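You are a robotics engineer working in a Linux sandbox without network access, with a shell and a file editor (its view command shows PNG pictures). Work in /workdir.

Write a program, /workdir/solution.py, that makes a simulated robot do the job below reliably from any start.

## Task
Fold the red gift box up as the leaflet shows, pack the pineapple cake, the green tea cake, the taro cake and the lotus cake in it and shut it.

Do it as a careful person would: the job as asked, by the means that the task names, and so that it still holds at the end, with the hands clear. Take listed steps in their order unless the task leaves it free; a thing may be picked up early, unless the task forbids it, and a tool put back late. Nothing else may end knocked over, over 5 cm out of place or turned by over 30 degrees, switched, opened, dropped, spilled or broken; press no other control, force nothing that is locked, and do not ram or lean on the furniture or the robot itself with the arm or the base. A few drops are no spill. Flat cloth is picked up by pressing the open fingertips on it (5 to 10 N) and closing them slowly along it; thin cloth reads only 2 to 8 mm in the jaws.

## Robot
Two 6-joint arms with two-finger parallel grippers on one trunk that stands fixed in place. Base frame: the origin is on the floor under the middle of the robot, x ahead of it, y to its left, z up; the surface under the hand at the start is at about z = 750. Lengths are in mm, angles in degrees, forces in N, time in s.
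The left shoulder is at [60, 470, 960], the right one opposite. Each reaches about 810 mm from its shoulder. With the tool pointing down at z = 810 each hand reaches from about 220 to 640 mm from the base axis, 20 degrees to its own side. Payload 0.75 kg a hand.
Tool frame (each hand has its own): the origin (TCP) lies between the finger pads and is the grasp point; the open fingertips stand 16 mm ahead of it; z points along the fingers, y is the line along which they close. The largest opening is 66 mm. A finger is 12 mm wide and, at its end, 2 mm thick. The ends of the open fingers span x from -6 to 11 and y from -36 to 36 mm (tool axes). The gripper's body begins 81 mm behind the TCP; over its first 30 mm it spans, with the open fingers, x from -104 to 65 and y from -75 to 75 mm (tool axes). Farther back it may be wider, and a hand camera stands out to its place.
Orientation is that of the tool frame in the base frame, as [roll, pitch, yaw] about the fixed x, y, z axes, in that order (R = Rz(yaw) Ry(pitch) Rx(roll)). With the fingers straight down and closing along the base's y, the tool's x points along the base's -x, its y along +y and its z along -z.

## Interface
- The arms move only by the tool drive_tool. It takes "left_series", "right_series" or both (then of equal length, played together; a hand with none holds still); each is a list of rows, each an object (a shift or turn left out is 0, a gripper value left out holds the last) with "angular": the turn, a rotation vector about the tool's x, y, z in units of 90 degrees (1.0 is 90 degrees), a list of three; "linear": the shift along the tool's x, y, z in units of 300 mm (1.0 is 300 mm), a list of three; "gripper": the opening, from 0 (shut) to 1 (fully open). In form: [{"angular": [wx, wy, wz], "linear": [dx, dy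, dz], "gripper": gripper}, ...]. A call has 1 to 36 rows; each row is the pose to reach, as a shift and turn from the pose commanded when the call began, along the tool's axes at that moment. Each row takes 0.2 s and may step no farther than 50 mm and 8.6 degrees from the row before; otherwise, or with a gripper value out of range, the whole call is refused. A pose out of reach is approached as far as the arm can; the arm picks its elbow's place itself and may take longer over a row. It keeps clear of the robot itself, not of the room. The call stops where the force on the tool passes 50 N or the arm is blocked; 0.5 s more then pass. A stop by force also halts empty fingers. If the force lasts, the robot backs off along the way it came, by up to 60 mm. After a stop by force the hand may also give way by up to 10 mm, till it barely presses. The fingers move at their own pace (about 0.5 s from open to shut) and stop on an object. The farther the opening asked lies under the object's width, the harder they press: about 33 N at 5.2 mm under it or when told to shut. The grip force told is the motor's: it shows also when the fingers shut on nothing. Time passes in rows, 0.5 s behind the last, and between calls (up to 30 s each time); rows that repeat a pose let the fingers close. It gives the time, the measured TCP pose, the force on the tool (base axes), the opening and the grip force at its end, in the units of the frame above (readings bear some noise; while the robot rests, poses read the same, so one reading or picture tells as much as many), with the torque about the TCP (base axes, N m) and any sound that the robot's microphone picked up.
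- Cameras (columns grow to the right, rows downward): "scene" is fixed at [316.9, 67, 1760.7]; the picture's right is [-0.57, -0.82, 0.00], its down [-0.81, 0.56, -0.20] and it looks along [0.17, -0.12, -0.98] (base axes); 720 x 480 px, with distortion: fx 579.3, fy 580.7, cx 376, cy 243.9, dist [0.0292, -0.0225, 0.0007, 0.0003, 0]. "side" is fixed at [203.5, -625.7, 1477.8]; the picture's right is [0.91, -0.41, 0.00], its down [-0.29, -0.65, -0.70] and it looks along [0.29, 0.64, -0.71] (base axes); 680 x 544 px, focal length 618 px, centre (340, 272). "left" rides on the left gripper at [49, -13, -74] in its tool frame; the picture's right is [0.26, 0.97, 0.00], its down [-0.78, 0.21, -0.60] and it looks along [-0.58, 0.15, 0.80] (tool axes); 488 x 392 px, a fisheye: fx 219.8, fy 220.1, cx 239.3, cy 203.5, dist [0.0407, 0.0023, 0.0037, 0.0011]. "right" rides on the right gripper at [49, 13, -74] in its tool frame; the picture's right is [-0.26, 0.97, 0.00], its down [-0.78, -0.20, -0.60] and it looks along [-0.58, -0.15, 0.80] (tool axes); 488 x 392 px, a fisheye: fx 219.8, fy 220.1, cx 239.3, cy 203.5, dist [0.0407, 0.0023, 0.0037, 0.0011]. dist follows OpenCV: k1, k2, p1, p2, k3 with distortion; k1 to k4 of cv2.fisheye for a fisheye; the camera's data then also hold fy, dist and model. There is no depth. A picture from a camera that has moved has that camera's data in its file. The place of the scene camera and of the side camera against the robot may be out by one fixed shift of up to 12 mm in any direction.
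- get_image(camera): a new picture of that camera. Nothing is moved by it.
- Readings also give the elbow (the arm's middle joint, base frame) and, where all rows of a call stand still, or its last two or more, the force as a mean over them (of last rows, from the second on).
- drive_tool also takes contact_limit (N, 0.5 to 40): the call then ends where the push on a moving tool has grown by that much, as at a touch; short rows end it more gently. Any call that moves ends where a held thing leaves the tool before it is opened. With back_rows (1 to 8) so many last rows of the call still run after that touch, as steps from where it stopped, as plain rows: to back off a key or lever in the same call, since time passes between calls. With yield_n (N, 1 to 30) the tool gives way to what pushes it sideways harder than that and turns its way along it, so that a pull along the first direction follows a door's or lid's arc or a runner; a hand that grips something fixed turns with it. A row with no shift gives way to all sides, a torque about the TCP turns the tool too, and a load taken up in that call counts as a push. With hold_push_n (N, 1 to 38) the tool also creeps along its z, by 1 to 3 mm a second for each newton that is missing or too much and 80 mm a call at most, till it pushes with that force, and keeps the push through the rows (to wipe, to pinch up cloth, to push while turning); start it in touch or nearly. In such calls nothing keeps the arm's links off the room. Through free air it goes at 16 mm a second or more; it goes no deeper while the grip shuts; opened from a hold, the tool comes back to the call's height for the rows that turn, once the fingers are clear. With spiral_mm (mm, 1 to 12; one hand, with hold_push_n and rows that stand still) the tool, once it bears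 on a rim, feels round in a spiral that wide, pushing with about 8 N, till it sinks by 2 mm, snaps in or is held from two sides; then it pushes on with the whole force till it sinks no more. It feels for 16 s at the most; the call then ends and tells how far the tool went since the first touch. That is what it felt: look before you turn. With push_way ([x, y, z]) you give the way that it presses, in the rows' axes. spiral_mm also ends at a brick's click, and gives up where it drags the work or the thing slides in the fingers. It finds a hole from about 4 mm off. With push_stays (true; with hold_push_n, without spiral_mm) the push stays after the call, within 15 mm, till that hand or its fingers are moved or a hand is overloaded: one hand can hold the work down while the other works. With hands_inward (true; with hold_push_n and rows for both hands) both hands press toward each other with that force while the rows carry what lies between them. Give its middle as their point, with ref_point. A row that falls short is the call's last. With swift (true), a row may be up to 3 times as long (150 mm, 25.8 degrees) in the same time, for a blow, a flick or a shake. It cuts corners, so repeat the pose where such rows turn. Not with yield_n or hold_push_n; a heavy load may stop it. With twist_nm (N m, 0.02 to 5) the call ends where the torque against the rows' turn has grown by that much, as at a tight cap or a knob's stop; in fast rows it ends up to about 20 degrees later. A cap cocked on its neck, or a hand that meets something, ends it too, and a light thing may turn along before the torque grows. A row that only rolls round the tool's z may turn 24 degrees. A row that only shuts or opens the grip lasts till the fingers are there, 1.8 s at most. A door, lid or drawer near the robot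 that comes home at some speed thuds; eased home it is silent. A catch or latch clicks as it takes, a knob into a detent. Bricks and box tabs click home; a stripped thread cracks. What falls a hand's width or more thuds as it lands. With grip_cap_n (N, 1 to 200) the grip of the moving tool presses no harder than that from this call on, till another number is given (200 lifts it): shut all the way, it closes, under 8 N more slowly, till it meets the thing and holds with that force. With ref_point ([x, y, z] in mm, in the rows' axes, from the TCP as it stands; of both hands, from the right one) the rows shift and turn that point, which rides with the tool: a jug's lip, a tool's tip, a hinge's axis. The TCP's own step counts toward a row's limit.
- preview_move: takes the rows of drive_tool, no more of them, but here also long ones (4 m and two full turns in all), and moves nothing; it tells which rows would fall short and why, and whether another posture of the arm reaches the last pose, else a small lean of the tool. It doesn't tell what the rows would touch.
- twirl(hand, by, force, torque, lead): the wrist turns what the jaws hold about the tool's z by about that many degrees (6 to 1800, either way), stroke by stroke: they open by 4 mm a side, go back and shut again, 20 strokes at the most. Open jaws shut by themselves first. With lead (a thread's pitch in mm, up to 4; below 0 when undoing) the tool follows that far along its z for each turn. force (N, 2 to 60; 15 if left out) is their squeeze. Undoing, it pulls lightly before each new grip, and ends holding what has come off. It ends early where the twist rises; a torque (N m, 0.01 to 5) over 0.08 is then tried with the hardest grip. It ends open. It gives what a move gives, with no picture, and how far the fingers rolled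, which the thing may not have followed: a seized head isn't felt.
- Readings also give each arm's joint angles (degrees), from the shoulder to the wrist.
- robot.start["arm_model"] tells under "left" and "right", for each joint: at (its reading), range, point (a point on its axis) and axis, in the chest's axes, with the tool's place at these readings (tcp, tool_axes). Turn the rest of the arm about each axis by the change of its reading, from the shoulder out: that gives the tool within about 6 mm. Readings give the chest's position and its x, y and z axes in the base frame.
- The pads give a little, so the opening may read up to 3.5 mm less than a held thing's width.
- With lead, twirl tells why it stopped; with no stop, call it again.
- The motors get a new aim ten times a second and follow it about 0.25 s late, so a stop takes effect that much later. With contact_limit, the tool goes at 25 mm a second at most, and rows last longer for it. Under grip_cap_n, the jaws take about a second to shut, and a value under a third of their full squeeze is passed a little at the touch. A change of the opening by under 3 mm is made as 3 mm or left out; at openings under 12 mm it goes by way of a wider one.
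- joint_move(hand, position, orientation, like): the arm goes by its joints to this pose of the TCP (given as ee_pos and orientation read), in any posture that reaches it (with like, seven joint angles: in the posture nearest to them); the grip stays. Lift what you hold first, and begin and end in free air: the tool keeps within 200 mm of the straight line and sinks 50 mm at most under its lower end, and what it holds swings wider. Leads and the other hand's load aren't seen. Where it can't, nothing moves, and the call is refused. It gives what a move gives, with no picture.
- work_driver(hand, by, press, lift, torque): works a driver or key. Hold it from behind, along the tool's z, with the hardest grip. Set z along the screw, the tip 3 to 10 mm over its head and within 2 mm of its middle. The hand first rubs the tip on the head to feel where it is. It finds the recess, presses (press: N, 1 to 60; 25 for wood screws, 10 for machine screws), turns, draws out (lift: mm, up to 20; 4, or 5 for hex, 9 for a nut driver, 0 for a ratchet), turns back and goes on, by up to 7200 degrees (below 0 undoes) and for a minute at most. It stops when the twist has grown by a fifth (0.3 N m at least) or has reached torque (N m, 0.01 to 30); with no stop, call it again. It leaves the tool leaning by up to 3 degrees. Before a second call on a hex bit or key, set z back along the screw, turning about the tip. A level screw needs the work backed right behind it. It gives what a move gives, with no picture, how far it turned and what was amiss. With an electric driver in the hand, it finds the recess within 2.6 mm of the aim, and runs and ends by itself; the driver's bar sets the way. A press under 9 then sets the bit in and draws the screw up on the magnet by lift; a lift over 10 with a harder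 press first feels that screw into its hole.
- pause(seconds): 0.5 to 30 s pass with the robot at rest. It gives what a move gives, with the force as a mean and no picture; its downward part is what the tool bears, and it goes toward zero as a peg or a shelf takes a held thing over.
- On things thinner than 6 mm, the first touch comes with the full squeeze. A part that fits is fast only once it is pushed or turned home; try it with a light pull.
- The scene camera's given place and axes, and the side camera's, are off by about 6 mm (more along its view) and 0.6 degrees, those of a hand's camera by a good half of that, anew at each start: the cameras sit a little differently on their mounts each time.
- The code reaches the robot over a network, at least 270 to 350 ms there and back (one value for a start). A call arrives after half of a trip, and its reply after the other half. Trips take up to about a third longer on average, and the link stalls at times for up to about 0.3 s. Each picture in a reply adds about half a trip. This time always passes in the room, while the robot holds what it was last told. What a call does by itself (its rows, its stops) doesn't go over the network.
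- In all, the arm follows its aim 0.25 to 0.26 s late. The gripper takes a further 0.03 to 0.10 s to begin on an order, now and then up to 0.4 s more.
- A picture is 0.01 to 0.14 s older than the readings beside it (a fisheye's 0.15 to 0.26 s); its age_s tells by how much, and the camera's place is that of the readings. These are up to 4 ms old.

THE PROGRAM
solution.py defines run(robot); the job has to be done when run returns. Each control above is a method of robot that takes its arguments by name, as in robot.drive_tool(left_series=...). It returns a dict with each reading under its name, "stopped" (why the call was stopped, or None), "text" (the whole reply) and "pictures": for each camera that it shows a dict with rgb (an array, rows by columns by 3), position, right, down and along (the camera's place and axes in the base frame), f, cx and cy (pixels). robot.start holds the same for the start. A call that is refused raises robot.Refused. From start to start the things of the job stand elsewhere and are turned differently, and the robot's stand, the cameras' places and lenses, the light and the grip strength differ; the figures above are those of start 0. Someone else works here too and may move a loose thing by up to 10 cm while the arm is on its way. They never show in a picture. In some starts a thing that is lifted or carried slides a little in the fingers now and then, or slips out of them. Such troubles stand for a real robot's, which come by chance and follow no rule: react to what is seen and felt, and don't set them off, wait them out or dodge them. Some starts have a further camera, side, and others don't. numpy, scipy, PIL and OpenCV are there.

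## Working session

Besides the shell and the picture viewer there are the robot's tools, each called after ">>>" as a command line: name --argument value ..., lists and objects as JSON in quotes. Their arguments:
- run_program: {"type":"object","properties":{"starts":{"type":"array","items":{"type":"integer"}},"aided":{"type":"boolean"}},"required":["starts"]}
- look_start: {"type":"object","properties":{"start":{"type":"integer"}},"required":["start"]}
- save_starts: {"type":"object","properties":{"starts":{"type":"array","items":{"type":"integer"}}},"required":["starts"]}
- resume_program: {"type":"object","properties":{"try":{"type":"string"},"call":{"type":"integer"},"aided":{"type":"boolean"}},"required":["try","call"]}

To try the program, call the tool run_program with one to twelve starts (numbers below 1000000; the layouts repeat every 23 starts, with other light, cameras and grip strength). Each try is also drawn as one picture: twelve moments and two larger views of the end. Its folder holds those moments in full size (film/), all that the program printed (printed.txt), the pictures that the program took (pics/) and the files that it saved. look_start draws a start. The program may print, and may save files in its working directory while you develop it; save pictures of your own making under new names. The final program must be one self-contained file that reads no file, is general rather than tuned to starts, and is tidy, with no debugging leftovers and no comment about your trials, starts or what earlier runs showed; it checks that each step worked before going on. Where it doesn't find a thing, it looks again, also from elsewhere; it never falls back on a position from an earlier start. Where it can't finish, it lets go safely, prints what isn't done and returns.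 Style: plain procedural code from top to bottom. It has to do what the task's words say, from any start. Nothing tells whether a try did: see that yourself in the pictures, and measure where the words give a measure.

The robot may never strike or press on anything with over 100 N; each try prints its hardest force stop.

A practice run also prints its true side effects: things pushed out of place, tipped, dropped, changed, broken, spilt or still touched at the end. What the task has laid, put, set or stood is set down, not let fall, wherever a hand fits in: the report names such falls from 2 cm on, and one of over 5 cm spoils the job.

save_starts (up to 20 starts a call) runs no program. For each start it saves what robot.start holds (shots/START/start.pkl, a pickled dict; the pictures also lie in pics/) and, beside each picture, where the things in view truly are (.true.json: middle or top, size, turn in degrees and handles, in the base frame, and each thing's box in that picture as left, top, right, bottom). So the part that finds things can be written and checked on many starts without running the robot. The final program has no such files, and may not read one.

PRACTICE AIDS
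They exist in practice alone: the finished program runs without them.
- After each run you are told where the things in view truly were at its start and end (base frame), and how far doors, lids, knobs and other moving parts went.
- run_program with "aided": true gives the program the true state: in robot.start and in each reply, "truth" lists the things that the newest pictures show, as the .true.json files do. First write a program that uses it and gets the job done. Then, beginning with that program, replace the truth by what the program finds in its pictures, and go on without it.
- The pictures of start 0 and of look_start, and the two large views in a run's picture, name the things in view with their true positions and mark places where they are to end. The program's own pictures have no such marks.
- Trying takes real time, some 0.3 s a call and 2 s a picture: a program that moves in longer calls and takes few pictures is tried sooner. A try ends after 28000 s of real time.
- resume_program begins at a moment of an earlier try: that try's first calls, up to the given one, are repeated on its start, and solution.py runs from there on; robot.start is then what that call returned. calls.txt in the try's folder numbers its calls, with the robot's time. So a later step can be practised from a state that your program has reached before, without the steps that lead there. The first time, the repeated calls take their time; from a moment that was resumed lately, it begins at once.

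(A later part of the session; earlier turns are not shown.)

```bash
cd /workdir/dev && cat m.py z.py
```

```text
# ---------------------------------------------------------------- moving the arms

TIP = shift(2.5, 0, 16)
MASSES = [(1, 0.79, [20, 0, 226]), (2, 0.32, [0, 0, 106]), (3, 0.41, [0, 0, 251]), (4, 0.12, [0, 0, 47]),
          (5, 0.85, [-17, 0, 109])]
STIFFNESS = np.array([75.0, 340.0, 270.0, 70.0, 90.0, 15.0])
SAG = np.radians([0, 0.145, 0.09, 0.4, 0.3, 0])
DRAG = np.radians([0.16, 0.33, 0.42, 0.2, 0.2, 0.25])
DRAG_BY_LOAD = np.radians([0, 0.058, 0, 0, 0, 0])
HOME = np.radians([10, -5, 95, 0, 80, 0])
LOWEST = np.radians([-100, -95, 16, -160, 7, -165])
HIGHEST = np.radians([120, 67, 170, 160, 120, 165])

STATE = {}
ARM = {}


class Trouble(Exception):
    """A step could not be done."""


def jacobian(hand, q, point=None, frames=None):
    """Shift (mm) and turn of a point on the arm for each radian of each joint."""
    frames = frames or links(hand, q)
    point = (frames[6] @ TIP)[:3, 3] if point is None else point
    lines = np.array([frames[i][:3, 1] if i in (1, 2, 4) else -SIDE[hand] * frames[i][:3, 2] for i in range(6)])
    return np.c_[np.cross(lines, point - np.array([F[:3, 3] for F in frames[:6]])), lines].T


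def weight_torque(hand, q):
    frames = links(hand, q)
    return sum(-9.81e-3 * mass * jacobian(hand, q, apply(frames[k], at), frames)[2] * (np.arange(6) <= k)
               for k, mass, at in MASSES)


def tip_pose(hand, q=None):
    """Where the fingertips truly are."""
    arm = ARM[hand]
    return arm["base"] @ links(hand, (arm["q"] if q is None else q) + arm["offsets"])[6] @ TIP


def joints_for(hand, T):
    q = solve_joints(hand, inv(ARM[hand]["base"]) @ T @ inv(TIP))
    if q is None or np.any(q < LOWEST) or np.any(q > HIGHEST):
        raise Trouble("a place is out of the %s hand's reach" % hand)
    return q - ARM[hand]["offsets"]


def note(reply):
    STATE["reply"] = reply
    for hand in HANDS:
        q = read_joints(reply, hand)
        miss = read_pose(reply, hand)[:3, 3] - links(hand, q)[6][:3, 3]
        J = jacobian(hand, q)[:3]
        ARM[hand]["q"] = q + J.T @ np.linalg.solve(J @ J.T + 1e4 * np.eye(3), miss)
    return reply


def jump(hand, q):
    """Go to a posture by the joints. This also makes the commanded pose known again."""
    T = links(hand, q)[6]
    note(STATE["robot"].joint_move(hand=hand, position=T[:3, 3].tolist(),
                                   orientation=Rot.from_matrix(T[:3, :3]).as_euler("xyz", degrees=True).tolist()))
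    ARM[hand].update(command=T, wanted=q, aim=tip_pose(hand, q), lean=np.zeros(6), trim=np.zeros(6), force=np.zeros(3),
                     guessed=False)


def command_for(hand, T, force):
    """The pose to command so that the soft arm, with its sag and friction, gets to T and pushes there."""
    arm = ARM[hand]
    q = joints_for(hand, T)
    load = weight_torque(hand, q)
    arm["lean"] = np.clip(arm["lean"] + (q - arm["wanted"]) / np.radians(0.1), -1, 1)
    arm.update(wanted=q, aim=T, force=force)
    push = jacobian(hand, q)[:3].T @ force / 1000 / STIFFNESS
    return links(hand, q - SAG * load + arm["lean"] * (DRAG + DRAG_BY_LOAD * np.abs(load)) + push + arm["trim"])[6]


def blend(A, B, t):
    step = untwist(inv(A) @ B)
    return A @ twist(step * t)


def send(commands, **options):
    """Play lists of (commanded pose, opening), one list a hand. Card that gives way in the jaws doesn't end them."""
    count = max(len(rows) for rows in commands.values())
    queue = [{hand: rows[min(i, len(rows) - 1)] for hand, rows in commands.items()} for i in range(count)]
    while queue:
        part, series = [], {hand + "_series": [] for hand in queue[0]}
        last = {hand: ARM[hand]["command"] for hand in queue[0]}
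        while queue and len(part) < 36:
            steps = [untwist(inv(last[hand]) @ queue[0][hand][0]) for hand in last]
            n = 1 + int(max(max(np.linalg.norm(v[:3]) / 45, np.linalg.norm(v[3:]) / np.radians(8)) for v in steps))
            row = {hand: (blend(last[hand], T, 1 / n), grip) for hand, (T, grip) in queue[0].items()}
            ways = {hand: untwist(inv(ARM[hand]["command"]) @ row[hand][0]) / np.repeat([300, np.pi / 2], 3) for hand in last}
            if max(np.linalg.norm(v.reshape(2, 3), axis=1).max() for v in ways.values()) > 0.97:
                break
            for hand, v in ways.items():
                series[hand + "_series"].append({"linear": v[:3].tolist(), "angular": v[3:].tolist(), "gripper": float(row[hand][1] / 66)})
                last[hand] = row[hand][0]
            part.append(row)
            queue = queue[n == 1:]
        reply = note(STATE["robot"].drive_tool(**series, **options))
        STATE["heard"] += [line for line in reply["text"].splitlines() if "click" in line]
        for hand in last:
            ARM[hand]["command"], ARM[hand]["grip"] = part[-1][hand]
        if reply["stopped"]:
            held = {hand: (arm["command"], arm["grip"]) for hand, arm in ARM.items()}
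            for hand, arm in ARM.items():
                arm.update(command=links(hand, arm["q"] - SAG * weight_torque(hand, arm["q"]))[6], guessed=True)
            slip = re.search(r"row (\d+).*held thing left", reply["stopped"])
            if STATE["carrying"] or not slip:
                raise Trouble(reply["stopped"])
            queue = [{**held, **row} for row in part[int(slip[1]) - 1:] + queue]


def route(hand, poses, speed=100, grip=None, force=(0, 0, 0)):
    """Commands along straight lines through the given fingertip poses, at a speed in mm/s."""
    arm = ARM[hand]
    poses = [arm["aim"]] + list(poses)
    steps = [untwist(inv(A) @ B) for A, B in zip(poses, poses[1:])]
    ends = np.cumsum([max(np.linalg.norm(v[:3]), 120 * np.linalg.norm(v[3:]), 1e-6) for v in steps])
    n = max(2, int(np.ceil(ends[-1] / (0.2 * speed))))
    marks = np.linspace(0, ends[-1], n + 1)[1:]
    if ends[-1] / n > 5:
        marks = np.r_[marks[:-1], ends[-1] - np.array([0.35, 0.08, 0]) * ends[-1] / n]
    before, rows = arm["force"], []
    for k, t in enumerate(np.interp(marks, np.r_[0, ends], np.arange(len(poses)))):
        i = min(int(t), len(steps) - 1)
        push = before + (np.asarray(force) - before) * min(1, (k + 1) / 2)
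        rows.append((command_for(hand, blend(poses[i], poses[i + 1], t - i), push), arm["grip"] if grip is None else grip))
    return rows


def move(hand, *poses, speed=100, grip=None, force=(0, 0, 0), **options):
    send({hand: route(hand, poses or [ARM[hand]["aim"]], speed, grip, force)}, **options)


def settle(hand, within=1.0):
    """In free air, work off what friction has left between the fingertips and their aim."""
    arm = ARM[hand]
    for _ in range(3):
        if np.linalg.norm(tip_pose(hand)[:3, 3] - arm["aim"][:3, 3]) < within:
            break
        miss = arm["wanted"] - arm["q"]
        off = np.abs(miss) * np.linalg.norm(jacobian(hand, arm["q"])[:3], axis=0) > 0.4 * within
        behind = off & (miss * arm["lean"] > 0) & (np.abs(arm["lean"]) > 0.9)
        arm["trim"] = np.clip(arm["trim"] + np.where(behind, miss, 0), -0.01, 0.01)
        arm["lean"] = np.where(off, np.sign(miss), arm["lean"])
        move(hand)


def swing(hand, q, grip=None):
    """Commands that take the arm to a posture by its joints, without letting the fingertips dip on the way."""
    start = ARM[hand]["wanted"]
    poses = [tip_pose(hand, between) for between in np.linspace(start, q, 2 + int(np.max(np.abs(q - start)) / np.radians(5)))]
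    lowest = min(poses[0][2, 3], poses[-1][2, 3], 900)
    ARM[hand]["trim"] = np.zeros(6)
    return route(hand, [shift(0, 0, max(0, lowest - T[2, 3])) @ T for T in poses[1:]], 170, grip)


def straight(hand, T):
    """Poses on the straight line to T, turned the way round that the wrist can go."""
    ends = ARM[hand]["aim"][:3, 3], T[:3, 3]
    postures = np.linspace(ARM[hand]["wanted"], joints_for(hand, T), 9)
    return [pose(tip_pose(hand, q)[:3, :3], p) for q, p in zip(postures, np.linspace(*ends, 9))]


def recover():
    """Let go, draw both hands back from whatever they touch, and take up the home posture."""
    for hand in HANDS:
        ARM[hand].update(wanted=ARM[hand]["q"], aim=tip_pose(hand), force=np.zeros(3))
    if STATE["carrying"]:
        (hand, T), STATE["carrying"] = STATE["carrying"], None
        with contextlib.suppress(Trouble, STATE["robot"].Refused):
            if note(STATE["robot"].pause(seconds=2.5))[hand + "_grip_width"] > 15:
                move(hand, shift(0, 0, 75 + (T - tip_pose(hand))[2, 3]) @ tip_pose(hand))
                move(hand, *straight(hand, shift(0, 0, 75) @ T), T)
    widths = {hand: STATE["reply"][hand + "_grip_width"] for hand in HANDS}
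    for back in (0, 70):
        for hand in HANDS:
            with contextlib.suppress(Trouble, STATE["robot"].Refused):
                T = ARM[hand]["aim"]
                if T[2, 3] < 960:
                    move(hand, shift(0, 0, 2 + back / 3) @ T @ shift(0, 0, -back), grip=min(66, widths[hand] + 22) * (widths[hand] > 0.7))
    for hand in HANDS:
        jump(hand, HOME)
    send({hand: swing(hand, HOME, 66) for hand in HANDS}, grip_cap_n=200)


def attempt(step, *args):
    """Do a step; where it goes wrong, let go and say so."""
    try:
        step(*args)
        return True
    except (Trouble, STATE["robot"].Refused) as why:
        print("%s: %s" % (step.__name__, why))
        recover()
        return False


def begin(robot):
    STATE.update(robot=robot, heard=[], fixed={}, views=[], folds=dict(FLAT), loose=set(), cakes={}, carrying=None)
    for hand in HANDS:
        mount = inv(read_pose(robot.start, hand) @ TIP) @ camera_pose(robot.start["pictures"][hand])
        ARM[hand] = dict(base=np.eye(4), offsets=np.zeros(6), given_mount=mount, mount=mount, grip=66.0)
    for name in ("scene", "side"):
        if name in robot.start["pictures"]:
            STATE["fixed"][name] = camera_pose(robot.start["pictures"][name])
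    for hand in HANDS:
        jump(hand, HOME)


# ---------------------------------------------------------------- the job

def find_blank():
    for _ in range(3):
        STATE["box"] = max((search_blank(snap(name), 750) for name in STATE["fixed"]), key=FIRST)[1]
        STATE.update(views=[], places=[])
        good = survey()
        if min(good[hand] for hand in HANDS) >= 4:
            return
    raise Trouble("the flat box isn't found")


def clear_bench():
    """Choose the place to work at, and set the cakes that lie in the way aside."""
    find_table(find_cakes(TINTS))
    STATE["nearest"] = next((x for x in range(362, 450, 5) if on_table((x, 0), 65)), 450)
    x = max(STATE["nearest"], min((STATE["box"] @ MIDDLE)[0, 3] - 25, 405))
    lid = np.sign(STATE["box"][1, 1])
    STATE["bench"] = level(x, -30 * lid, STATE["box"][2, 3], np.pi * (lid < 0))
    for _ in range(10):
        names = [name for name, (top, _) in STATE["cakes"].items() if in_the_way(top[:2, 3])]
        if not names:
            return
        name = min(names, key=lambda name: STATE["cakes"][name][0][0, 3])
        if not attempt(park, name):
            find_cakes([name])
    raise Trouble("the cakes can't be moved out of the way")


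def away(goal):
    """How far the box is from a pose."""
    return np.linalg.norm(untwist(inv(goal) @ STATE["box"]) * [1, 1, 1, 200, 200, 200])


def place_blank():
    """Drag the blank to the bench, or a little nearer; where the fingertips slip on it, push it by its edge."""
    step, fallback, goal = drag_blank, push_blank, STATE["bench"]
    look()
    for limit in np.interp(range(18), [7, 17], [34, 70]):
        before = STATE["box"]
        if away(shift(np.clip(before[0, 3], STATE["nearest"], goal[0, 3]) - goal[0, 3], 0, 0) @ goal) < limit:
            return
        done = attempt(step, goal)
        expected = away(before)
        look()
        if not done or away(before) < 0.35 * expected:
            step, fallback = fallback, step
    raise Trouble("the flat box doesn't slide into place")


def raise_wall(name):
    s = np.sign(STATE["box"][1, 1])
    behind, before = HANDS[::int(s)]
    for _ in range(7):
        folds = STATE["folds"]
        if folds[name] > 63:
            return
        if folds["back"] + folds["lid"] < 15:
            attempt(raise_lid, behind)
            look("back lid", "tuck")
        elif name == "front":
            attempt(lift_front_wall if folds["front"] < 15 else press_front_wall, before, s)
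            look("front", "fear+", "fear-", "lid")
        else:
            attempt(press_back_wall, behind, s)
            look("back lid", "tuck", "bear+", "bear-")
    raise Trouble("the %s wall doesn't stay up" % name)


def face_box():
    """See that the box stands between the arms with its lid toward the robot."""
    goal = level(max(407, STATE["bench"][0, 3]), 0, STATE["box"][2, 3], np.pi / 2)
    for limit in (17, 22, 26, 30):
        if away(goal) < limit:
            return
        attempt(turn_box, goal)
        look()
    raise Trouble("the box doesn't turn")


def work_ears(hand, names):
    hold(other(hand), -32 * SIDE[hand], 0)
    for name in names:
        fold_ear(hand, name)
    let_go(other(hand))


def fold_ears(hand, n):
    for _ in range(4):
        names = [name for name in ("fear" + n, "bear" + n) if STATE["folds"][name] < 70]
        if not names:
            return
        face_box()
        attempt(work_ears, hand, names)
        look("front", "back", *names)
    raise Trouble("the ears don't stay in")


def work_side(hand, n):
    holder, far = other(hand), "+-"[n == "+"]
    angles = [STATE["folds"][name + n] for name in ("outer", "top", "inner")]
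    if angles[0] < 25:
        hold(holder, -32 * SIDE[hand], 0)
        if sum(angles) < 12:
            pry(hand, crease("inner" + n) @ shift(-3, 0, 0), 54.2, 76)
        elif sum(angles) < 28:
            raise_side(hand, n)
        else:
            lift_side(hand, n)
        let_go(holder)
    elif STATE["folds"]["outer" + far] > 80:
        hold(holder, -38 * SIDE[hand], -18, 20)
        roll_side(hand, n)
        step_back(holder)
        latch_side(hand, n)
    else:
        straight_up = angles[1] + angles[2] < 65
        if straight_up:
            square_walls(hand, n)
        roll_side(hand, n, held=straight_up)
        latch_side(hand, n)


def fold_side(hand, n):
    """Work on a side till it has clicked and stays upright, or has stayed upright twice; one that isn't caught springs back."""
    names, stood = [name + n for name in ("outer", "top", "inner", "fear", "bear")], False
    for _ in range(9):
        for worker, m in zip(HANDS, "+-"):
            if STATE["folds"]["outer" + m] < 25:
                fold_ears(worker, m)
        face_box()
        STATE["heard"] = []
        attempt(work_side, hand, n)
        if not STATE["heard"]:
            STATE["folds"]["top" + n] = min(35, STATE["folds"]["top" + n])
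        look("outer%s inner%s" % (n, n), "front", "back")
        stands = STATE["folds"]["outer" + n] > 68
        if stands and (STATE["heard"] or stood):
            STATE["folds"].update(dict.fromkeys(names, 90))
            STATE["loose"] -= set(names)
            return
        stood = stands
    raise Trouble("a side wall doesn't click in")


def pack_cakes():
    look()
    names = sorted(TINTS, key=lambda name: STATE["cakes"][name][0][1, 3])
    for name, (u, v) in zip(names, ((-30, -17), (-30, 25), (30, -17), (30, 25))):
        for _ in range(4):
            attempt(pack, name, u, v)
            if packed(u, v):
                break
            find_cakes([name])
        else:
            raise Trouble("the %s cake isn't packed" % name)


def fold_flaps():
    goal = level(max(430, STATE["bench"][0, 3]), 25, STATE["box"][2, 3], np.pi / 2)
    for _ in range(10):
        folds = STATE["folds"]
        wings = [(hand, name) for hand, name in zip(HANDS, ("wing+", "wing-")) if folds[name] < 72]
        if away(goal) > 19:
            attempt(bring, goal)
            look()
        elif wings and folds["tuck"] < 25:
            attempt(work_wing, *wings[0])
            look("lid", wings[0][1])
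        elif folds["tuck"] < 35:
            attempt(work_tuck)
            look("lid tuck")
        else:
            return
    raise Trouble("the lid's flaps don't stay folded")


def shut_lid():
    for fold in (110, 114, 118, 122):
        fold_flaps()
        pressed = attempt(work_lid, fold)
        look("lid tuck")
        if pressed and STATE["folds"]["lid"] > 81:
            return
    raise Trouble("the lid doesn't stay shut")


def run(robot):
    job = [("find the flat box", find_blank), ("find the cakes and make room", clear_bench), ("bring the flat box to hand", place_blank),
           ("raise the front wall", raise_wall, "front"), ("raise the back wall", raise_wall, "back"),
           ("turn the left ears in", fold_ears, "left", "+"), ("turn the right ears in", fold_ears, "right", "-"),
           ("roll the left side wall in", fold_side, "left", "+"), ("roll the right side wall in", fold_side, "right", "-"),
           ("press the side walls home", press_tops), ("pack the cakes", pack_cakes), ("shut the lid", shut_lid)]
    begin(robot)
    while job and attempt(*job[0][1:]):
        job.pop(0)
    if job:
        print("Not done: %s." % "; ".join(map(FIRST, job)))
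    else:
        print("The box is folded, packed and shut.")
```

```bash
cd /workdir/dev && cat s.py l.py
```

```text
# ---------------------------------------------------------------- folding

def other(hand):
    return HANDS[hand == "left"]


def go(hand, T, grip=None):
    """Swing the hand through the air to a pose."""
    send({hand: swing(hand, joints_for(hand, T), grip)})


def touching(hand, point, tilt, box=None):
    """The fingertips at a point in the box's frame, with the hand leaning to its own side."""
    T = leaning(hand, apply(STATE["box"] if box is None else box, point), tilt)
    if T is None:
        raise Trouble("the box is out of reach")
    return T


def hold(hand, u, v, tilt=25):
    """Press the card onto the table with the shut fingertips."""
    T = touching(hand, [u, v, CARD + 1.5], tilt)
    go(hand, shift(0, 0, 80) @ T, 0)
    send({hand: route(hand, [shift(0, 0, 10) @ T]) + route(hand, [T], 25) + route(hand, [T], force=-23 * UP)})


def let_go(hand, height=80):
    send({hand: route(hand, [ARM[hand]["aim"]]) + route(hand, [shift(0, 0, height) @ ARM[hand]["aim"]])})


def step_back(hand):
    if ARM[hand]["aim"][2, 3] < STATE["box"][2, 3] + 80:
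        let_go(hand)
    send({hand: swing(hand, HOME, 66)})


def crease(name, along=0.0):
    """Frame on the table under a crease of the flat blank, with x toward the flap's free edge."""
    _, axis, sense, at, _ = PANELS[name]
    return STATE["box"] @ (level(at, along, 0, np.pi * (sense > 0)) if axis else level(along, at, 0, sense * np.pi / 2))


def beside(frame, x, z, tilt, grip=0):
    """The hand, leaning away from a crease by tilt, with the inner edge of its lower fingertip at x, z."""
    T = frame @ shift(x, 0, z) @ turn(1, np.radians(tilt)) @ shift(-grip / 2, 0, 0)
    return T @ pose(axes(-UP, [0, -np.sign(frame[0, 1]), 0]), np.zeros(3))


def pry(hand, frame, length, angle):
    """Lift a flap that lies flat: a fingertip presses on its cut edge and carries that round the crease.

    The other hand, which holds the box down, leans against that push."""
    def play(stops):
        send({hand: [(command_for(hand, beside(frame, x, z, 9, 66), force), 66) for x, z, force in stops],
              holder: [(command_for(holder, ARM[holder]["aim"], -0.75 * (force @ out) * out - 24 * UP), 0) for _, _, force in stops]})

    out, push, holder = frame[:3, 0], 9 + 200 / length, other(hand)
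    go(hand, beside(frame, length + 3, 60, 9, 66), 66)
    move(hand, beside(frame, length + 3, 8, 9, 66))
    settle(hand)
    move(hand, beside(frame, length + 3, -1.5, 9, 66), speed=20, force=-3 * UP)
    for depth in (0, 0.7, 1.4, 2):
        play(3 * [(length - depth, depth - 1.5, -push * out - 2 * UP)])
        if (tip_pose(hand) - beside(frame, length, 0, 9, 66))[:3, 3] @ out < 1:
            break
    stops = [(length - x, z, -push * out - press * UP) for x, z, press in np.linspace((depth, depth - 1.5, 2), (2, 3, 0), 8)]
    for a in np.radians(angle) * np.array([0.07, 0.13, 0.22, 0.33, 0.46, 0.6, 0.74, 0.88, 1, 1]):
        c, s, radius = np.cos(a), np.sin(a), length - np.interp(a, [0, 0.2, 0.5, 1.1], [2, 3.5, 3.5, 1])
        stops.append((radius * c, radius * s, -(push - 1) * (c * out + s * UP) + min(200, 1000 * a) / length * (c * UP - s * out)))
    play(stops + [((length + gap) * c, (length + gap) * s, 0 * UP) for gap in (7, 15)])
    let_go(hand, 40)


def push_over(frame, length, angle):
    """Where the shut fingertips keep a flap at an angle: under its edge at first, then on its face."""
    tilt = np.interp(angle, [30, 80], [45, 30])
    a, t = np.radians(angle), np.radians(tilt)
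    under = np.clip((100 - tilt - angle) / 30, 0, 1)
    x, z = np.array([np.cos(a), np.sin(a)]) * (length - 10 * (1 - under)) + 3 * np.array([np.sin(a), -0.6 * np.cos(a)])
    return beside(frame, x - 14 * under * np.sin(t) + 3 * under, max(2.5, z + CARD / 2 - 14 * under * np.cos(t)), tilt)


def scoop(hand, frame, length, start, end):
    """Get the fingertips under a flap that is off the table, push it up and over to an angle, and ease it back."""
    out, rows = frame[:3, 0], []
    T = shift(*(22 * out)) @ push_over(frame, length, start - 3)
    go(hand, shift(0, 0, 60) @ T, 0)
    move(hand, T)
    settle(hand, 2)
    for a in np.linspace(start, end, 22):
        push = np.interp(a, [30, 140, 170], [160, 220, 480]) / length * (np.cos(np.radians(a)) * UP - np.sin(np.radians(a)) * out)
        rows.append((command_for(hand, push_over(frame, length, a), push - np.interp(a, [30, 70], [200, 0]) / length * out), 0))
    send({hand: 2 * rows[:1] + rows + rows[-1:]})
    move(hand, *[push_over(frame, length, a) for a in np.linspace(end, 0.4 * end, 8)])
    move(hand, ARM[hand]["aim"] @ shift(0, 0, -60))


def pinching(name, point, way, **folds):
    """The fingertips on either face of a panel at a point of it, having come from its edge along way."""
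    T = STATE["box"] @ panel_frames({**STATE["folds"], **folds})[name] @ shift(*point, CARD / 2)
    z = T[:3, :2] @ way
    x = np.cross(T[:3, 2], z)
    return pose(axes(z, -x * np.sign(x[0])), T[:3, 3])


def press_back_wall(hand, s):
    """Work the back wall up and right over, with the lid as its lever."""
    def at(back, slope):
        return pinching("lid", (0, 183), (0, -1), back=back, lid=slope - back)

    back = STATE["folds"]["back"]
    slope = back + STATE["folds"]["lid"]
    T = at(back, max(slope, 38))
    outside, inside = (pose(T[:3, :3], pinching("lid", (0, v), (0, -1))[:3, 3]) for v in (285, 245))
    hold(other(hand), 40 * s, -14, 15)
    go(hand, shift(0, 0, 60) @ outside, 66)
    move(hand, outside, inside, T)
    move(hand, grip=0)
    path = [(back, max(slope, 38))] + [step for step in ((45, 55), (70, 55), (120, 48), (170, 62)) if back < step[0]]
    rows = []
    for a in np.linspace(back, 172, 23):
        push = np.interp(a, [0, 60, 140, 170], [2, 7, 8, 13]) * (np.cos(np.radians(a)) * UP - np.sin(np.radians(a)) * STATE["box"][:3, 1])
        rows.append((command_for(hand, at(a, np.interp(a, *zip(*path))), push), 0))
    send({hand: rows + rows[-1:]})
    move(hand, *[at(a, np.interp(a, [90, 170], [40, 62])) for a in np.linspace(172, 90, 8)])
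    move(hand, grip=66)
    move(hand, ARM[hand]["aim"] @ shift(0, 0, -110))
    let_go(other(hand))


def lift_front_wall(hand, s):
    """Press the raised lid down, which tips the rest of the light blank up; take the front wall there, and crease it."""
    presser, folds = other(hand), STATE["folds"]
    lids = [panel_frames({name: share * angle for name, angle in folds.items()})["lid"] for share in np.linspace(1.3, 0.15, 6)]
    path = [touching(presser, apply(lid, [0, 180, CARD]), 15) for lid in lids]
    arc = [pinching("front", (28 * s, -84), (0, 1), front=a) for a in np.linspace(35, 85, 6)]
    T = pose(arc[0][:3, :3], apply(STATE["box"], [28 * s, -76, 2.4 * (folds["back"] + folds["lid"])]))
    send({presser: swing(presser, joints_for(presser, shift(0, 0, 30) @ path[0]), 0), hand: swing(hand, joints_for(hand, T @ shift(0, 0, -80)), 66)})
    move(presser, *path, speed=40)
    move(hand, T)
    move(hand, grip=0)
    move(presser, *path[::-1], shift(0, 0, 60) @ path[0])
    move(hand, *arc, speed=60, force=-4 * UP)
    move(hand, *arc[::-1])
    release(hand)


def raise_lid(hand):
    """Crease the lid so that it stays off the table."""
    hold(other(hand), 0, 75)
    if STATE["folds"]["lid"] < 4:
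        pry(hand, crease("lid"), 151, 70)
    else:
        scoop(hand, crease("lid"), 151, STATE["folds"]["lid"], 75)
    let_go(other(hand))


def press_front_wall(hand, s):
    hold(other(hand), 28 * s, 22, 40)
    scoop(hand, crease("front", 28 * s), 53, STATE["folds"]["front"], 165)
    let_go(other(hand))


def turn_box(goal):
    """Take the box by its front wall, drawing that upright, and slide it round on the table to a pose."""
    start = STATE["box"] @ shift(0, -34 * np.cos(np.radians(STATE["folds"]["front"])), 0)
    angle = untwist(inv(start) @ goal)[5]
    path = [shift(*(t * (goal - start)[:3, 3])) @ start @ turn(2, t * angle) for t in np.linspace(0, 1, 13)]
    choices = []
    for hand, u, slant, flip in itertools.product(HANDS, (0, -30, 30), (0, -0.25, 0.25, -0.5, 0.5), (1, -1)):
        grasp = pose(axes([slant, 0.035, -1], [flip, 0, 0]), [u, -54.7, 21.5])
        if all(reachable(hand, T @ grasp @ shift(0, 0, z)) for T in path for z in (3, -70)):
            wrist = max(abs(joints_for(hand, T @ grasp)[5]) for T in path)
            choices.append((abs(u) / 60 + abs(slant) + wrist, hand, grasp))
    if not choices:
        raise Trouble("the box can't be turned from here")
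    hand, grasp = min(choices, key=FIRST)[1:]
    go(hand, start @ grasp @ shift(0, 0, -70), 36)
    move(hand, start @ grasp)
    move(hand, grip=0)
    slide_box(hand, grasp, path)
    release(hand)


def fold_ear(hand, name):
    """Sweep an ear of a standing wall inward with the fingertips, far enough that it stays square."""
    s, end = -PANELS[name][2], 1 if name[0] == "b" else -1
    toward = -STATE["box"][0, :3]

    def at(angle, radius=38):
        F = panel_frames({**STATE["folds"], name: angle})[name]
        p = apply(F, [s * (85 + radius), end * 69, -np.interp(angle, [0, 90], [8, 4])])
        lean = [-s * np.interp(angle, [30, 130], [0.8, 0.5]), end * np.interp(angle, [70, 150], [0, 0.35]), -1]
        return tool([p[0], p[1], 14], lean, toward), STATE["box"][:3, :3] @ F[:3, 2]

    start = STATE["folds"][name] - 25
    go(hand, at(start, 65)[0] @ shift(0, 0, -90), 0)
    move(hand, at(start, 65)[0], at(start)[0])
    rows = []
    for angle in np.linspace(start, 152, 24):
        T, push = at(angle)
        rows.append((command_for(hand, T, 2 * push), 0))
    send({hand: rows})
    move(hand, at(140)[0], at(120)[0], at(100)[0], shift(0, 0, 70) @ at(90)[0])
    STATE["folds"][name] = 88


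def rolling(hand, n, keys):
    """Commands that lead the inner fingertip over the inner wall. Keys: fold angles, place on it, tilt, opening and forces."""
    s = -PANELS["outer" + n][2]
    frame = crease("outer" + n, 20)
    rows = []
    for A, B in zip(keys, keys[1:]):
        for outer, top, inner, radius, off, tilt, grip, push, drag in np.linspace(A, B, 7)[1:]:
            F = panel_frames({**FLAT, "outer" + n: outer, "top" + n: top, "inner" + n: inner})["inner" + n]
            x, _, z = apply(inv(frame) @ STATE["box"] @ F, [s * (148 + radius), 0, -off])
            rows.append((command_for(hand, beside(frame, x, z, tilt, -grip), (STATE["box"] @ F)[:3, :3] @ [s * drag, 0, push]), grip))
    return rows


def raise_side(hand, n):
    """Get the shut fingertips well under a side's lifted end, and push the side up against the ears."""
    frame = crease("outer" + n, 20)
    go(hand, beside(frame, 125, 80, 45), 0)
    move(hand, beside(frame, 125, 18, 45))
    keys = 2 * [[STATE["folds"][name + n] for name in ("outer", "top", "inner")] + [45, 6, 45, 0, 0, 0]]
    keys += [[8, 6, 44, 26, 2, 45, 0, 2, 0], [45, 10, 46, 24, 2, 35, 0, 2, 0], [92, 12, 55, 28, 2, 20, 0, 2, 0],
             [92, 15, 70, 32, 2, 20, 0, 2, 0], [40, 8, 30, 32, 8, 35, 0, 0, 0]]
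    send({hand: rolling(hand, n, keys)})
    move(hand, ARM[hand]["aim"] @ shift(0, 0, -50))


def lift_side(hand, n):
    """Take a side whose inner wall stands steeply by that wall, and draw it up against the ears."""
    def at(*angles):
        return pinching("inner" + n, (176 * SIDE[hand], 20), (-SIDE[hand], 0), **dict(zip(names, angles)))

    names = [name + n for name in ("outer", "top", "inner")]
    outer, top, inner = (STATE["folds"][name] for name in names)
    start = np.array([outer, top, max(inner, 46 - outer - top)])
    go(hand, shift(0, 0, 40) @ at(*start) @ shift(0, 0, -50), 50)
    move(hand, at(*start) @ shift(0, 0, -40), at(*start))
    move(hand, grip=0)
    move(hand, *[at(*angles) for angles in np.linspace(start, (92, 0, 0), 10)], speed=60, force=2 * UP)
    move(hand, at(70, 0, 15), at(46, 0, 28), speed=60)
    release(hand, 50)


def roll_side(hand, n, held=True):
    """One finger rolls a side's inner wall over the ears while the other scoops its outer wall upright; then they squeeze."""
    outer = STATE["folds"]["outer" + n]
    go(hand, beside(crease("outer" + n, 20), 135, 80, 45), 44)
    rows = rolling(hand, n, [
        [outer, 0, 90 - outer, 45, 65, 45, 44, 0, 0], [outer, 0, 90 - outer, 20, 35, 45, 44, 0, 0],
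        [outer, 0, 90 - outer, 20, 2, 45, 44, 0, 0], [75, 5, 55, 12, 2, 52, 52, 2, 0], [88, 12, 62, 22, 2, 52, 50, 2, 1],
        [90, 15, 80, 32, 2, 30, 42, 2, 1], [90, 20, 110, 40, 1, 10, 40, 2, 0], [90, 40, 120, 40, 0, 5, 24, 2, 2],
        [90, 55, 120, 40, 0, 0, 12, 0, 2]])
    send({hand: rows[:11]})
    if not held:
        hold_ears(other(hand), "+-"[n == "+"])
    send({hand: rows[11:]})
    move(hand, grip=0)
    if not 7 < STATE["reply"][hand + "_grip_width"] < 24:
        raise Trouble("the side wall isn't in the fingers")
    STATE["folds"].update({name + n: 90 for name in ("outer", "top", "inner", "fear", "bear")})


def tip_side(hand, n, grasp, angle, press, **options):
    """Tip the jaws that squeeze a side wall: inward they draw its inner wall down, outward they lift it."""
    corner, a = crease("outer" + n) @ shift(0, 0, 54), np.radians(angle)
    T = corner @ turn(1, -a) @ shift(-22 * np.sin(a), 0, 0) @ inv(corner) @ STATE["box"] @ grasp
    move(hand, T if reachable(hand, T) else ARM[hand]["aim"], speed=25, force=-press * UP, **options)


def way_round(hand, grasp, press):
    """Poses by which the hand can slide the box round till the other hand reaches a pose on it."""
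    start, side, path = STATE["box"], SIDE[hand], []
    for angle in np.radians(range(0, 170, 8)):
        T = shift(min(1, angle) * (max(365, STATE["bench"][0, 3] - 30) - start[0, 3]), 0, 0) @ start @ turn(2, -side * angle)
        aside = next((y for y in range(0, 200, 5) if reachable(hand, shift(3, side * (y - 3), 3) @ T @ grasp)), 200)
        path.append(shift(0, side * aside, 0) @ T)
        if reachable(other(hand), shift(12, 12 * side, -6) @ path[-1] @ press):
            return path
    raise Trouble("the side wall can't be turned to the other hand")


def slide_box(hand, grasp, path):
    move(hand, *[shift(0, 0, 1) @ T @ grasp for T in path], speed=90)
    settle(hand, 2)
    STATE["box"] = path[-1]


def press_fold(hand, n, grasp):
    """Turn the squeezed side wall toward the other arm, which lays its fingers on the wall's top and presses it home."""
    press = pose(axes([-0.79 * SIDE[hand], 0.43, -0.43], -UP), [82 * SIDE[hand], -37, 67]) @ shift(0, 0, 10)
    presser, path = other(hand), way_round(hand, grasp, press)
    slide_box(hand, grasp, path)
    tip_side(hand, n, grasp, 13, 6)
    T = STATE["box"] @ press
    aside = shift(0, 60 * SIDE[presser], 10) @ T @ shift(0, 0, -25)
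    go(presser, aside, 0)
    move(presser, shift(0, 0, 10) @ T)
    settle(presser)
    for push, grip, squeeze, pull in ((15, 0, 14, 6), (28, 0, 10, 6), (30, 15, 10, 0), (36, 0, 200, 22), (38, 15, 200, 0), (40, 0, 200, 22)):
        if not STATE["heard"]:
            move(presser, T, speed=25, force=-push * UP)
            tip_side(hand, n, grasp, 13, pull, grip=grip, grip_cap_n=squeeze)
    grasp[2, 3] = (tip_pose(hand) - STATE["box"])[2, 3] + 1
    if STATE["heard"]:
        move(hand, grip=28)
        move(presser, force=-30 * UP)
    move(presser, T)
    move(presser, shift(0, 0, 10) @ T, aside)
    send({presser: swing(presser, HOME, 66)})
    tip_side(hand, n, grasp, 0, 0)
    move(hand, grip=0, grip_cap_n=16)
    slide_box(hand, grasp, path[::-1])


def latch_side(hand, n):
    """Rock the squeezed side wall till its tabs stand over their slots and click in; where that fails, press them in."""
    def rock(*stops):
        for angle, press in stops:
            if not STATE["heard"]:
                tip_side(hand, n, grasp, angle, press)
        if STATE["heard"]:
            move(hand, grip=40)
        tip_side(hand, n, grasp, 0, 0)

    helper, grasp = other(hand), inv(STATE["box"]) @ ARM[hand]["aim"]
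    grasp[::2, 3] = 85 * SIDE[hand], (tip_pose(hand) - STATE["box"])[2, 3]
    rock((8, 10), (-3, 0), (8, 14), (14, 15), (19, 16), (23, 16))
    if not STATE["heard"] and STATE["folds"]["outer" + "+-"[n == "+"]] < 80:
        spread_walls(helper)
        step_back(helper)
        rock((8, 14), (14, 15), (19, 16), (23, 16))
    if not STATE["heard"]:
        press_fold(hand, n, grasp)
    if not STATE["heard"]:
        hold(helper, -38 * SIDE[hand], -18, 20)
    release(hand, 60)
    step_back(helper)


def press_tops():
    """Lay the fingers across the tops of both side walls and press them home."""
    poses = {hand: tool([80 * s, 0, 63], [-0.87 * s, 0, -0.5], -UP) @ shift(0, 0, 14) for hand, s in SIDE.items()}
    send({hand: swing(hand, joints_for(hand, shift(0, 0, 30) @ T), 0) for hand, T in poses.items()})
    send({hand: route(hand, [T], 30) + route(hand, [T], force=-15 * UP) + 3 * route(hand, [T], force=-31 * UP)[-1:] for hand, T in poses.items()})
    send({hand: route(hand, [T]) + route(hand, [shift(0, 0, 40) @ T]) for hand, T in poses.items()})


def bring(goal):
    """Take the finished tray between the fingertips of both hands, and slide it to a pose."""
    def rows(hand, box, u, z, push):
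        return route(hand, [touching(hand, [u * SIDE[hand], 0, z], 40, box)], 60, force=-push * SIDE[hand] * box[:3, 0])

    start = STATE["box"]
    send({hand: swing(hand, joints_for(hand, touching(hand, [125 * SIDE[hand], 0, 60], 40)), 0) for hand in HANDS})
    for stop in ((start, 100, 25, 0), (start, 90, 25, 0), (start, 90, 25, 7), (blend(start, goal, 0.5), 90, 25, 7), (goal, 90, 25, 7),
                 (goal, 92, 25, 0), (goal, 125, 45, 0)):
        send({hand: rows(hand, *stop) for hand in HANDS})
    STATE["box"] = goal


def hold_ears(hand, n):
    """Press a fingertip on the slope of each ear, which draws the ears' walls in till the ears meet the floor, and holds the box."""
    def at(share):
        goal = {"front": 96, "back": 96, "fear" + n: 93, "bear" + n: 93}
        frames = panel_frames({name: now + share * (goal.get(name, now) - now) for name, now in folds.items()})
        a, b = (apply(frames[ear + n], [121 * SIDE[hand], v, CARD / 2]) for ear, v in (("fear", -96.6), ("bear", 96.6)))
        T = tool((a + b) / 2, np.cross(b - a, [1, 0, -0.18 * SIDE[hand]]), np.cross(UP, b - a) * SIDE[hand])
        return T, min(np.linalg.norm(b - a) - 4, 66)

    folds = STATE["folds"]
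    folds.update({ear + n: min(folds[ear + n] - 2, 82) for ear in ("fear", "bear")})
    folds["front"] = folds["back"] = (folds["front"] + folds["back"]) / 2
    T, grip = at(0)
    go(hand, shift(0, 0, 50) @ T, grip)
    move(hand, shift(0, 0, 6) @ T)
    settle(hand)
    move(hand, T, speed=20, force=-3 * UP)
    push = -2.5 * SIDE[hand] * STATE["box"][:3, 0] - 14 * UP
    send({hand: [(command_for(hand, T, push), grip) for T, grip in map(at, np.r_[0, np.linspace(0, 1, 12), 1, 1])]})
    folds.update(front=87, back=87)


def spread_walls(hand):
    """Open the fingers on the floor, so that their backs ease out a wall that leans in under the side wall's top."""
    T = tool([38 * SIDE[hand], 0, CARD + 2], [-0.27 * SIDE[hand], 0, -1], -SIDE[hand] * AHEAD)
    let_go(hand, 22)
    move(hand, shift(0, 0, 58) @ T, shift(0, 0, 8) @ T, grip=24)
    settle(hand)
    move(hand, T, speed=25, force=-3 * UP)
    move(hand, force=-15 * UP)
    move(hand, grip=63, force=-15 * UP)
    move(hand, grip=24)


def square_walls(hand, n):
    """One hand holds its side upright, which steadies the box and guides the ears there, while the other takes hold of the far ears."""
    def at(outer):
        return pinching("outer" + n, (131 * SIDE[hand], 0), (-SIDE[hand], 0), **{"outer" + n: outer})

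    tips = at(STATE["folds"]["outer" + n])[:3, 3]
    edge = pinching("inner" + n, (199 * SIDE[hand], 0), (-SIDE[hand], 0))[:3, 3]
    T = pose(axes(tips - edge, -AHEAD), tips)
    go(hand, T @ shift(0, 0, -100), 50)
    move(hand, T)
    move(hand, grip=0)
    move(hand, at(70), at(80), at(86), speed=50, force=-5 * UP)
    hold_ears(other(hand), "+-"[n == "+"])
    move(hand, grip=44)
    move(hand, at(75) @ shift(0, 0, -20), T @ shift(0, 0, -85))


def release(hand, grip=30):
    move(hand, grip=grip)
    move(hand, ARM[hand]["aim"] @ shift(0, 0, -65), grip_cap_n=200)


# ---------------------------------------------------------------- the lid

def lid_frame(panel, **folds):
    return STATE["box"] @ panel_frames({**STATE["folds"], **folds})[panel]


def astride(hand, frame, u, v, slant, off=0.0):
    """The fingertips on either side of a panel's plane, coming from the hand's own side."""
    s, a = SIDE[hand], np.radians(slant)
    return frame @ pose(axes([-s * np.cos(a), -np.sin(a), 0], [0, 45 - slant, 0]), [s * u, v, CARD / 2 + off])


def fold_wing(hand, name):
    """Lead a wing of the upright lid round its crease with one finger, while the other passes behind the lid."""
    def at(angle, radius=32):
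        a = np.radians(angle)
        x, off = radius * np.cos(a) + 3.5 * np.sin(a), radius * np.sin(a) - 2 * np.cos(a)
        grip = 42 if angle < 100 else off + np.interp(angle, [120, 150], [8, 2])
        return astride(hand, lid_frame("lid"), 77 + x, 170, 25, off - grip / 2), grip

    start, end = min(STATE["folds"][name], 70) - 28, 157
    go(hand, shift(0, 0, 40) @ at(start, 70)[0], 42)
    move(hand, at(start, 70)[0], at(start)[0])
    settle(hand, 2)
    angles = np.r_[np.linspace(start, end, 22), end, end, np.linspace(end, 88, 8)]
    send({hand: [(command_for(hand, at(a)[0], 3 * lid_frame(name, **{name: a})[:3, 2]), at(a)[1]) for a in angles]})
    move(hand, ARM[hand]["aim"] @ shift(0, 0, -70))
    STATE["folds"][name] = 90


def work_wing(hand, name):
    """One hand stands the lid upright and holds it across its flat tuck flap; the other folds its wing."""
    holder, rest = other(hand), STATE["folds"]["lid"]
    arc = [astride(holder, lid_frame("lid", lid=a), 5, 193, 78) for a in np.linspace(rest, 0, 6)]
    go(holder, arc[0] @ shift(0, 0, -110), 50)
    move(holder, arc[0])
    move(holder, grip=0)
    move(holder, *arc, speed=70, force=-10 * UP)
    STATE["folds"]["lid"] = 0
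    fold_wing(hand, name)
    STATE["folds"]["lid"] = max(rest, -28)
    move(holder, astride(holder, lid_frame("lid"), 5, 193, 78), speed=70, force=-3 * UP)
    move(holder, grip=50)
    move(holder, ARM[holder]["aim"] @ shift(0, 0, -110))


def hold_tray():
    wall = touching("right", [-85, 0, 57], 38)
    go("right", shift(0, -10, 25) @ wall, 0)
    settle("right")
    move("right", wall, speed=30)
    move("right", force=-17 * UP)


def work_tuck():
    """Take the tuck flap by its faces and turn it round its crease."""
    lid, tuck = STATE["folds"]["lid"], STATE["folds"]["tuck"]
    arc = [astride("left", lid_frame("tuck", lid=a, tuck=b), 0, 221, 68) for a, b in
           np.vstack([np.linspace((lid, tuck), (-48, 108), 10), np.linspace((-48, 108), (-30, 55), 5)])]
    hold_tray()
    go("left", arc[0] @ shift(0, 0, -90), 50)
    move("left", arc[0])
    settle("left", 2)
    move("left", grip=0)
    move("left", *arc, speed=70)
    move("left", grip=40)
    move("left", arc[-1] @ shift(0, 0, -70))
    let_go("right")
    STATE["folds"].update(lid=-30, tuck=50)


def lead_tuck(fold):
    """Draw the lid down with one fingertip on its tuck flap and then the other on its top, and lead the flap in behind the front wall.

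    The fingertips work close to the hand that holds the tray, so that the tray doesn't turn. The push is matched to the crease."""
    def at(lid, tuck, lean, off=0):
        R = turn(1, np.radians(lean))[:3, :3] @ axes([0, -0.58, -1], [0, -1, 0])
        p, across = apply(lid_frame("tuck", lid=lid, tuck=tuck), [-45, 242, -off]), -R[:, 1] * np.sign(R[0, 1])
        top = lid_frame("lid", lid=lid)
        grip = min(66, (top[:3, 3] - p) @ top[:3, 2] / (across @ top[:3, 2])) if lid > 53 else 66
        return pose(R, p + grip / 2 * across + 3 * UP), grip

    def play(*keys):
        rows = {hand: [] for hand in HANDS}
        for A, B in zip(keys, keys[1:]):
            for lid, tuck, lean, push, press in np.linspace(A, B, 4 + int(np.abs(np.subtract(B, A)).max() / 4))[1:]:
                T, grip = at(lid, tuck, lean)
                rows["left"].append((command_for("left", T, push * lid_frame("tuck", lid=lid, tuck=tuck)[:3, 2] - press * UP), grip))
                rows["right"].append((command_for("right", ARM["right"]["aim"], 0.7 * push * AHEAD - 17 * UP), 0))
        send(rows)

    start, push = (STATE["folds"]["lid"], STATE["folds"]["tuck"]), 4
    first = at(*start, 0, 14)[0]
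    go("left", shift(0, 0, 70) @ first, 66)
    move("left", first)
    settle("left")
    play((*start, 0, 0, 0), (min(start[0] + 35, 51), max(start[1], 62), 0, 0, 0), (53, 85, 6, 3, 1), (56, fold, 14, push, 2))
    for _ in range(4):
        lag = (tip_pose("left") - ARM["left"]["aim"])[0, 3]
        if lag > 1:
            push = min(9, push + 0.35 * lag)
            play(*2 * [(56, fold, 14, push, 2)])
    play((56, fold, 14, push, 2), (63, fold - 1, 15, push, 2), (70, 106, 16, push, 2), (75, 103, 14, 0, 4))


def work_lid(fold):
    """One hand holds the tray while the other tucks the lid in; then the first presses the lid down."""
    hold_tray()
    if STATE["folds"]["lid"] < 68:
        lead_tuck(fold)
    press_lid()


def press_lid():
    shut = touching("right", [-64, -10, 56], 38)
    move("right")
    move("right", shift(0, -26, 38) @ shut, shift(0, 0, 34) @ shut, shift(0, 0, 23) @ shut, speed=50)
    move("left", ARM["left"]["aim"] @ shift(0, 0, -90), speed=40)
    for z, highest in ((12, 23), (6, 17), (0, 6)):
        move("right", shift(0, 0, z) @ shut, speed=25, force=(z - 12) * UP)
        if (tip_pose("right") - shut)[2, 3] > highest:
            raise Trouble("the lid doesn't go down")
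    let_go("right")
    STATE["folds"].update(lid=90, tuck=90)
```

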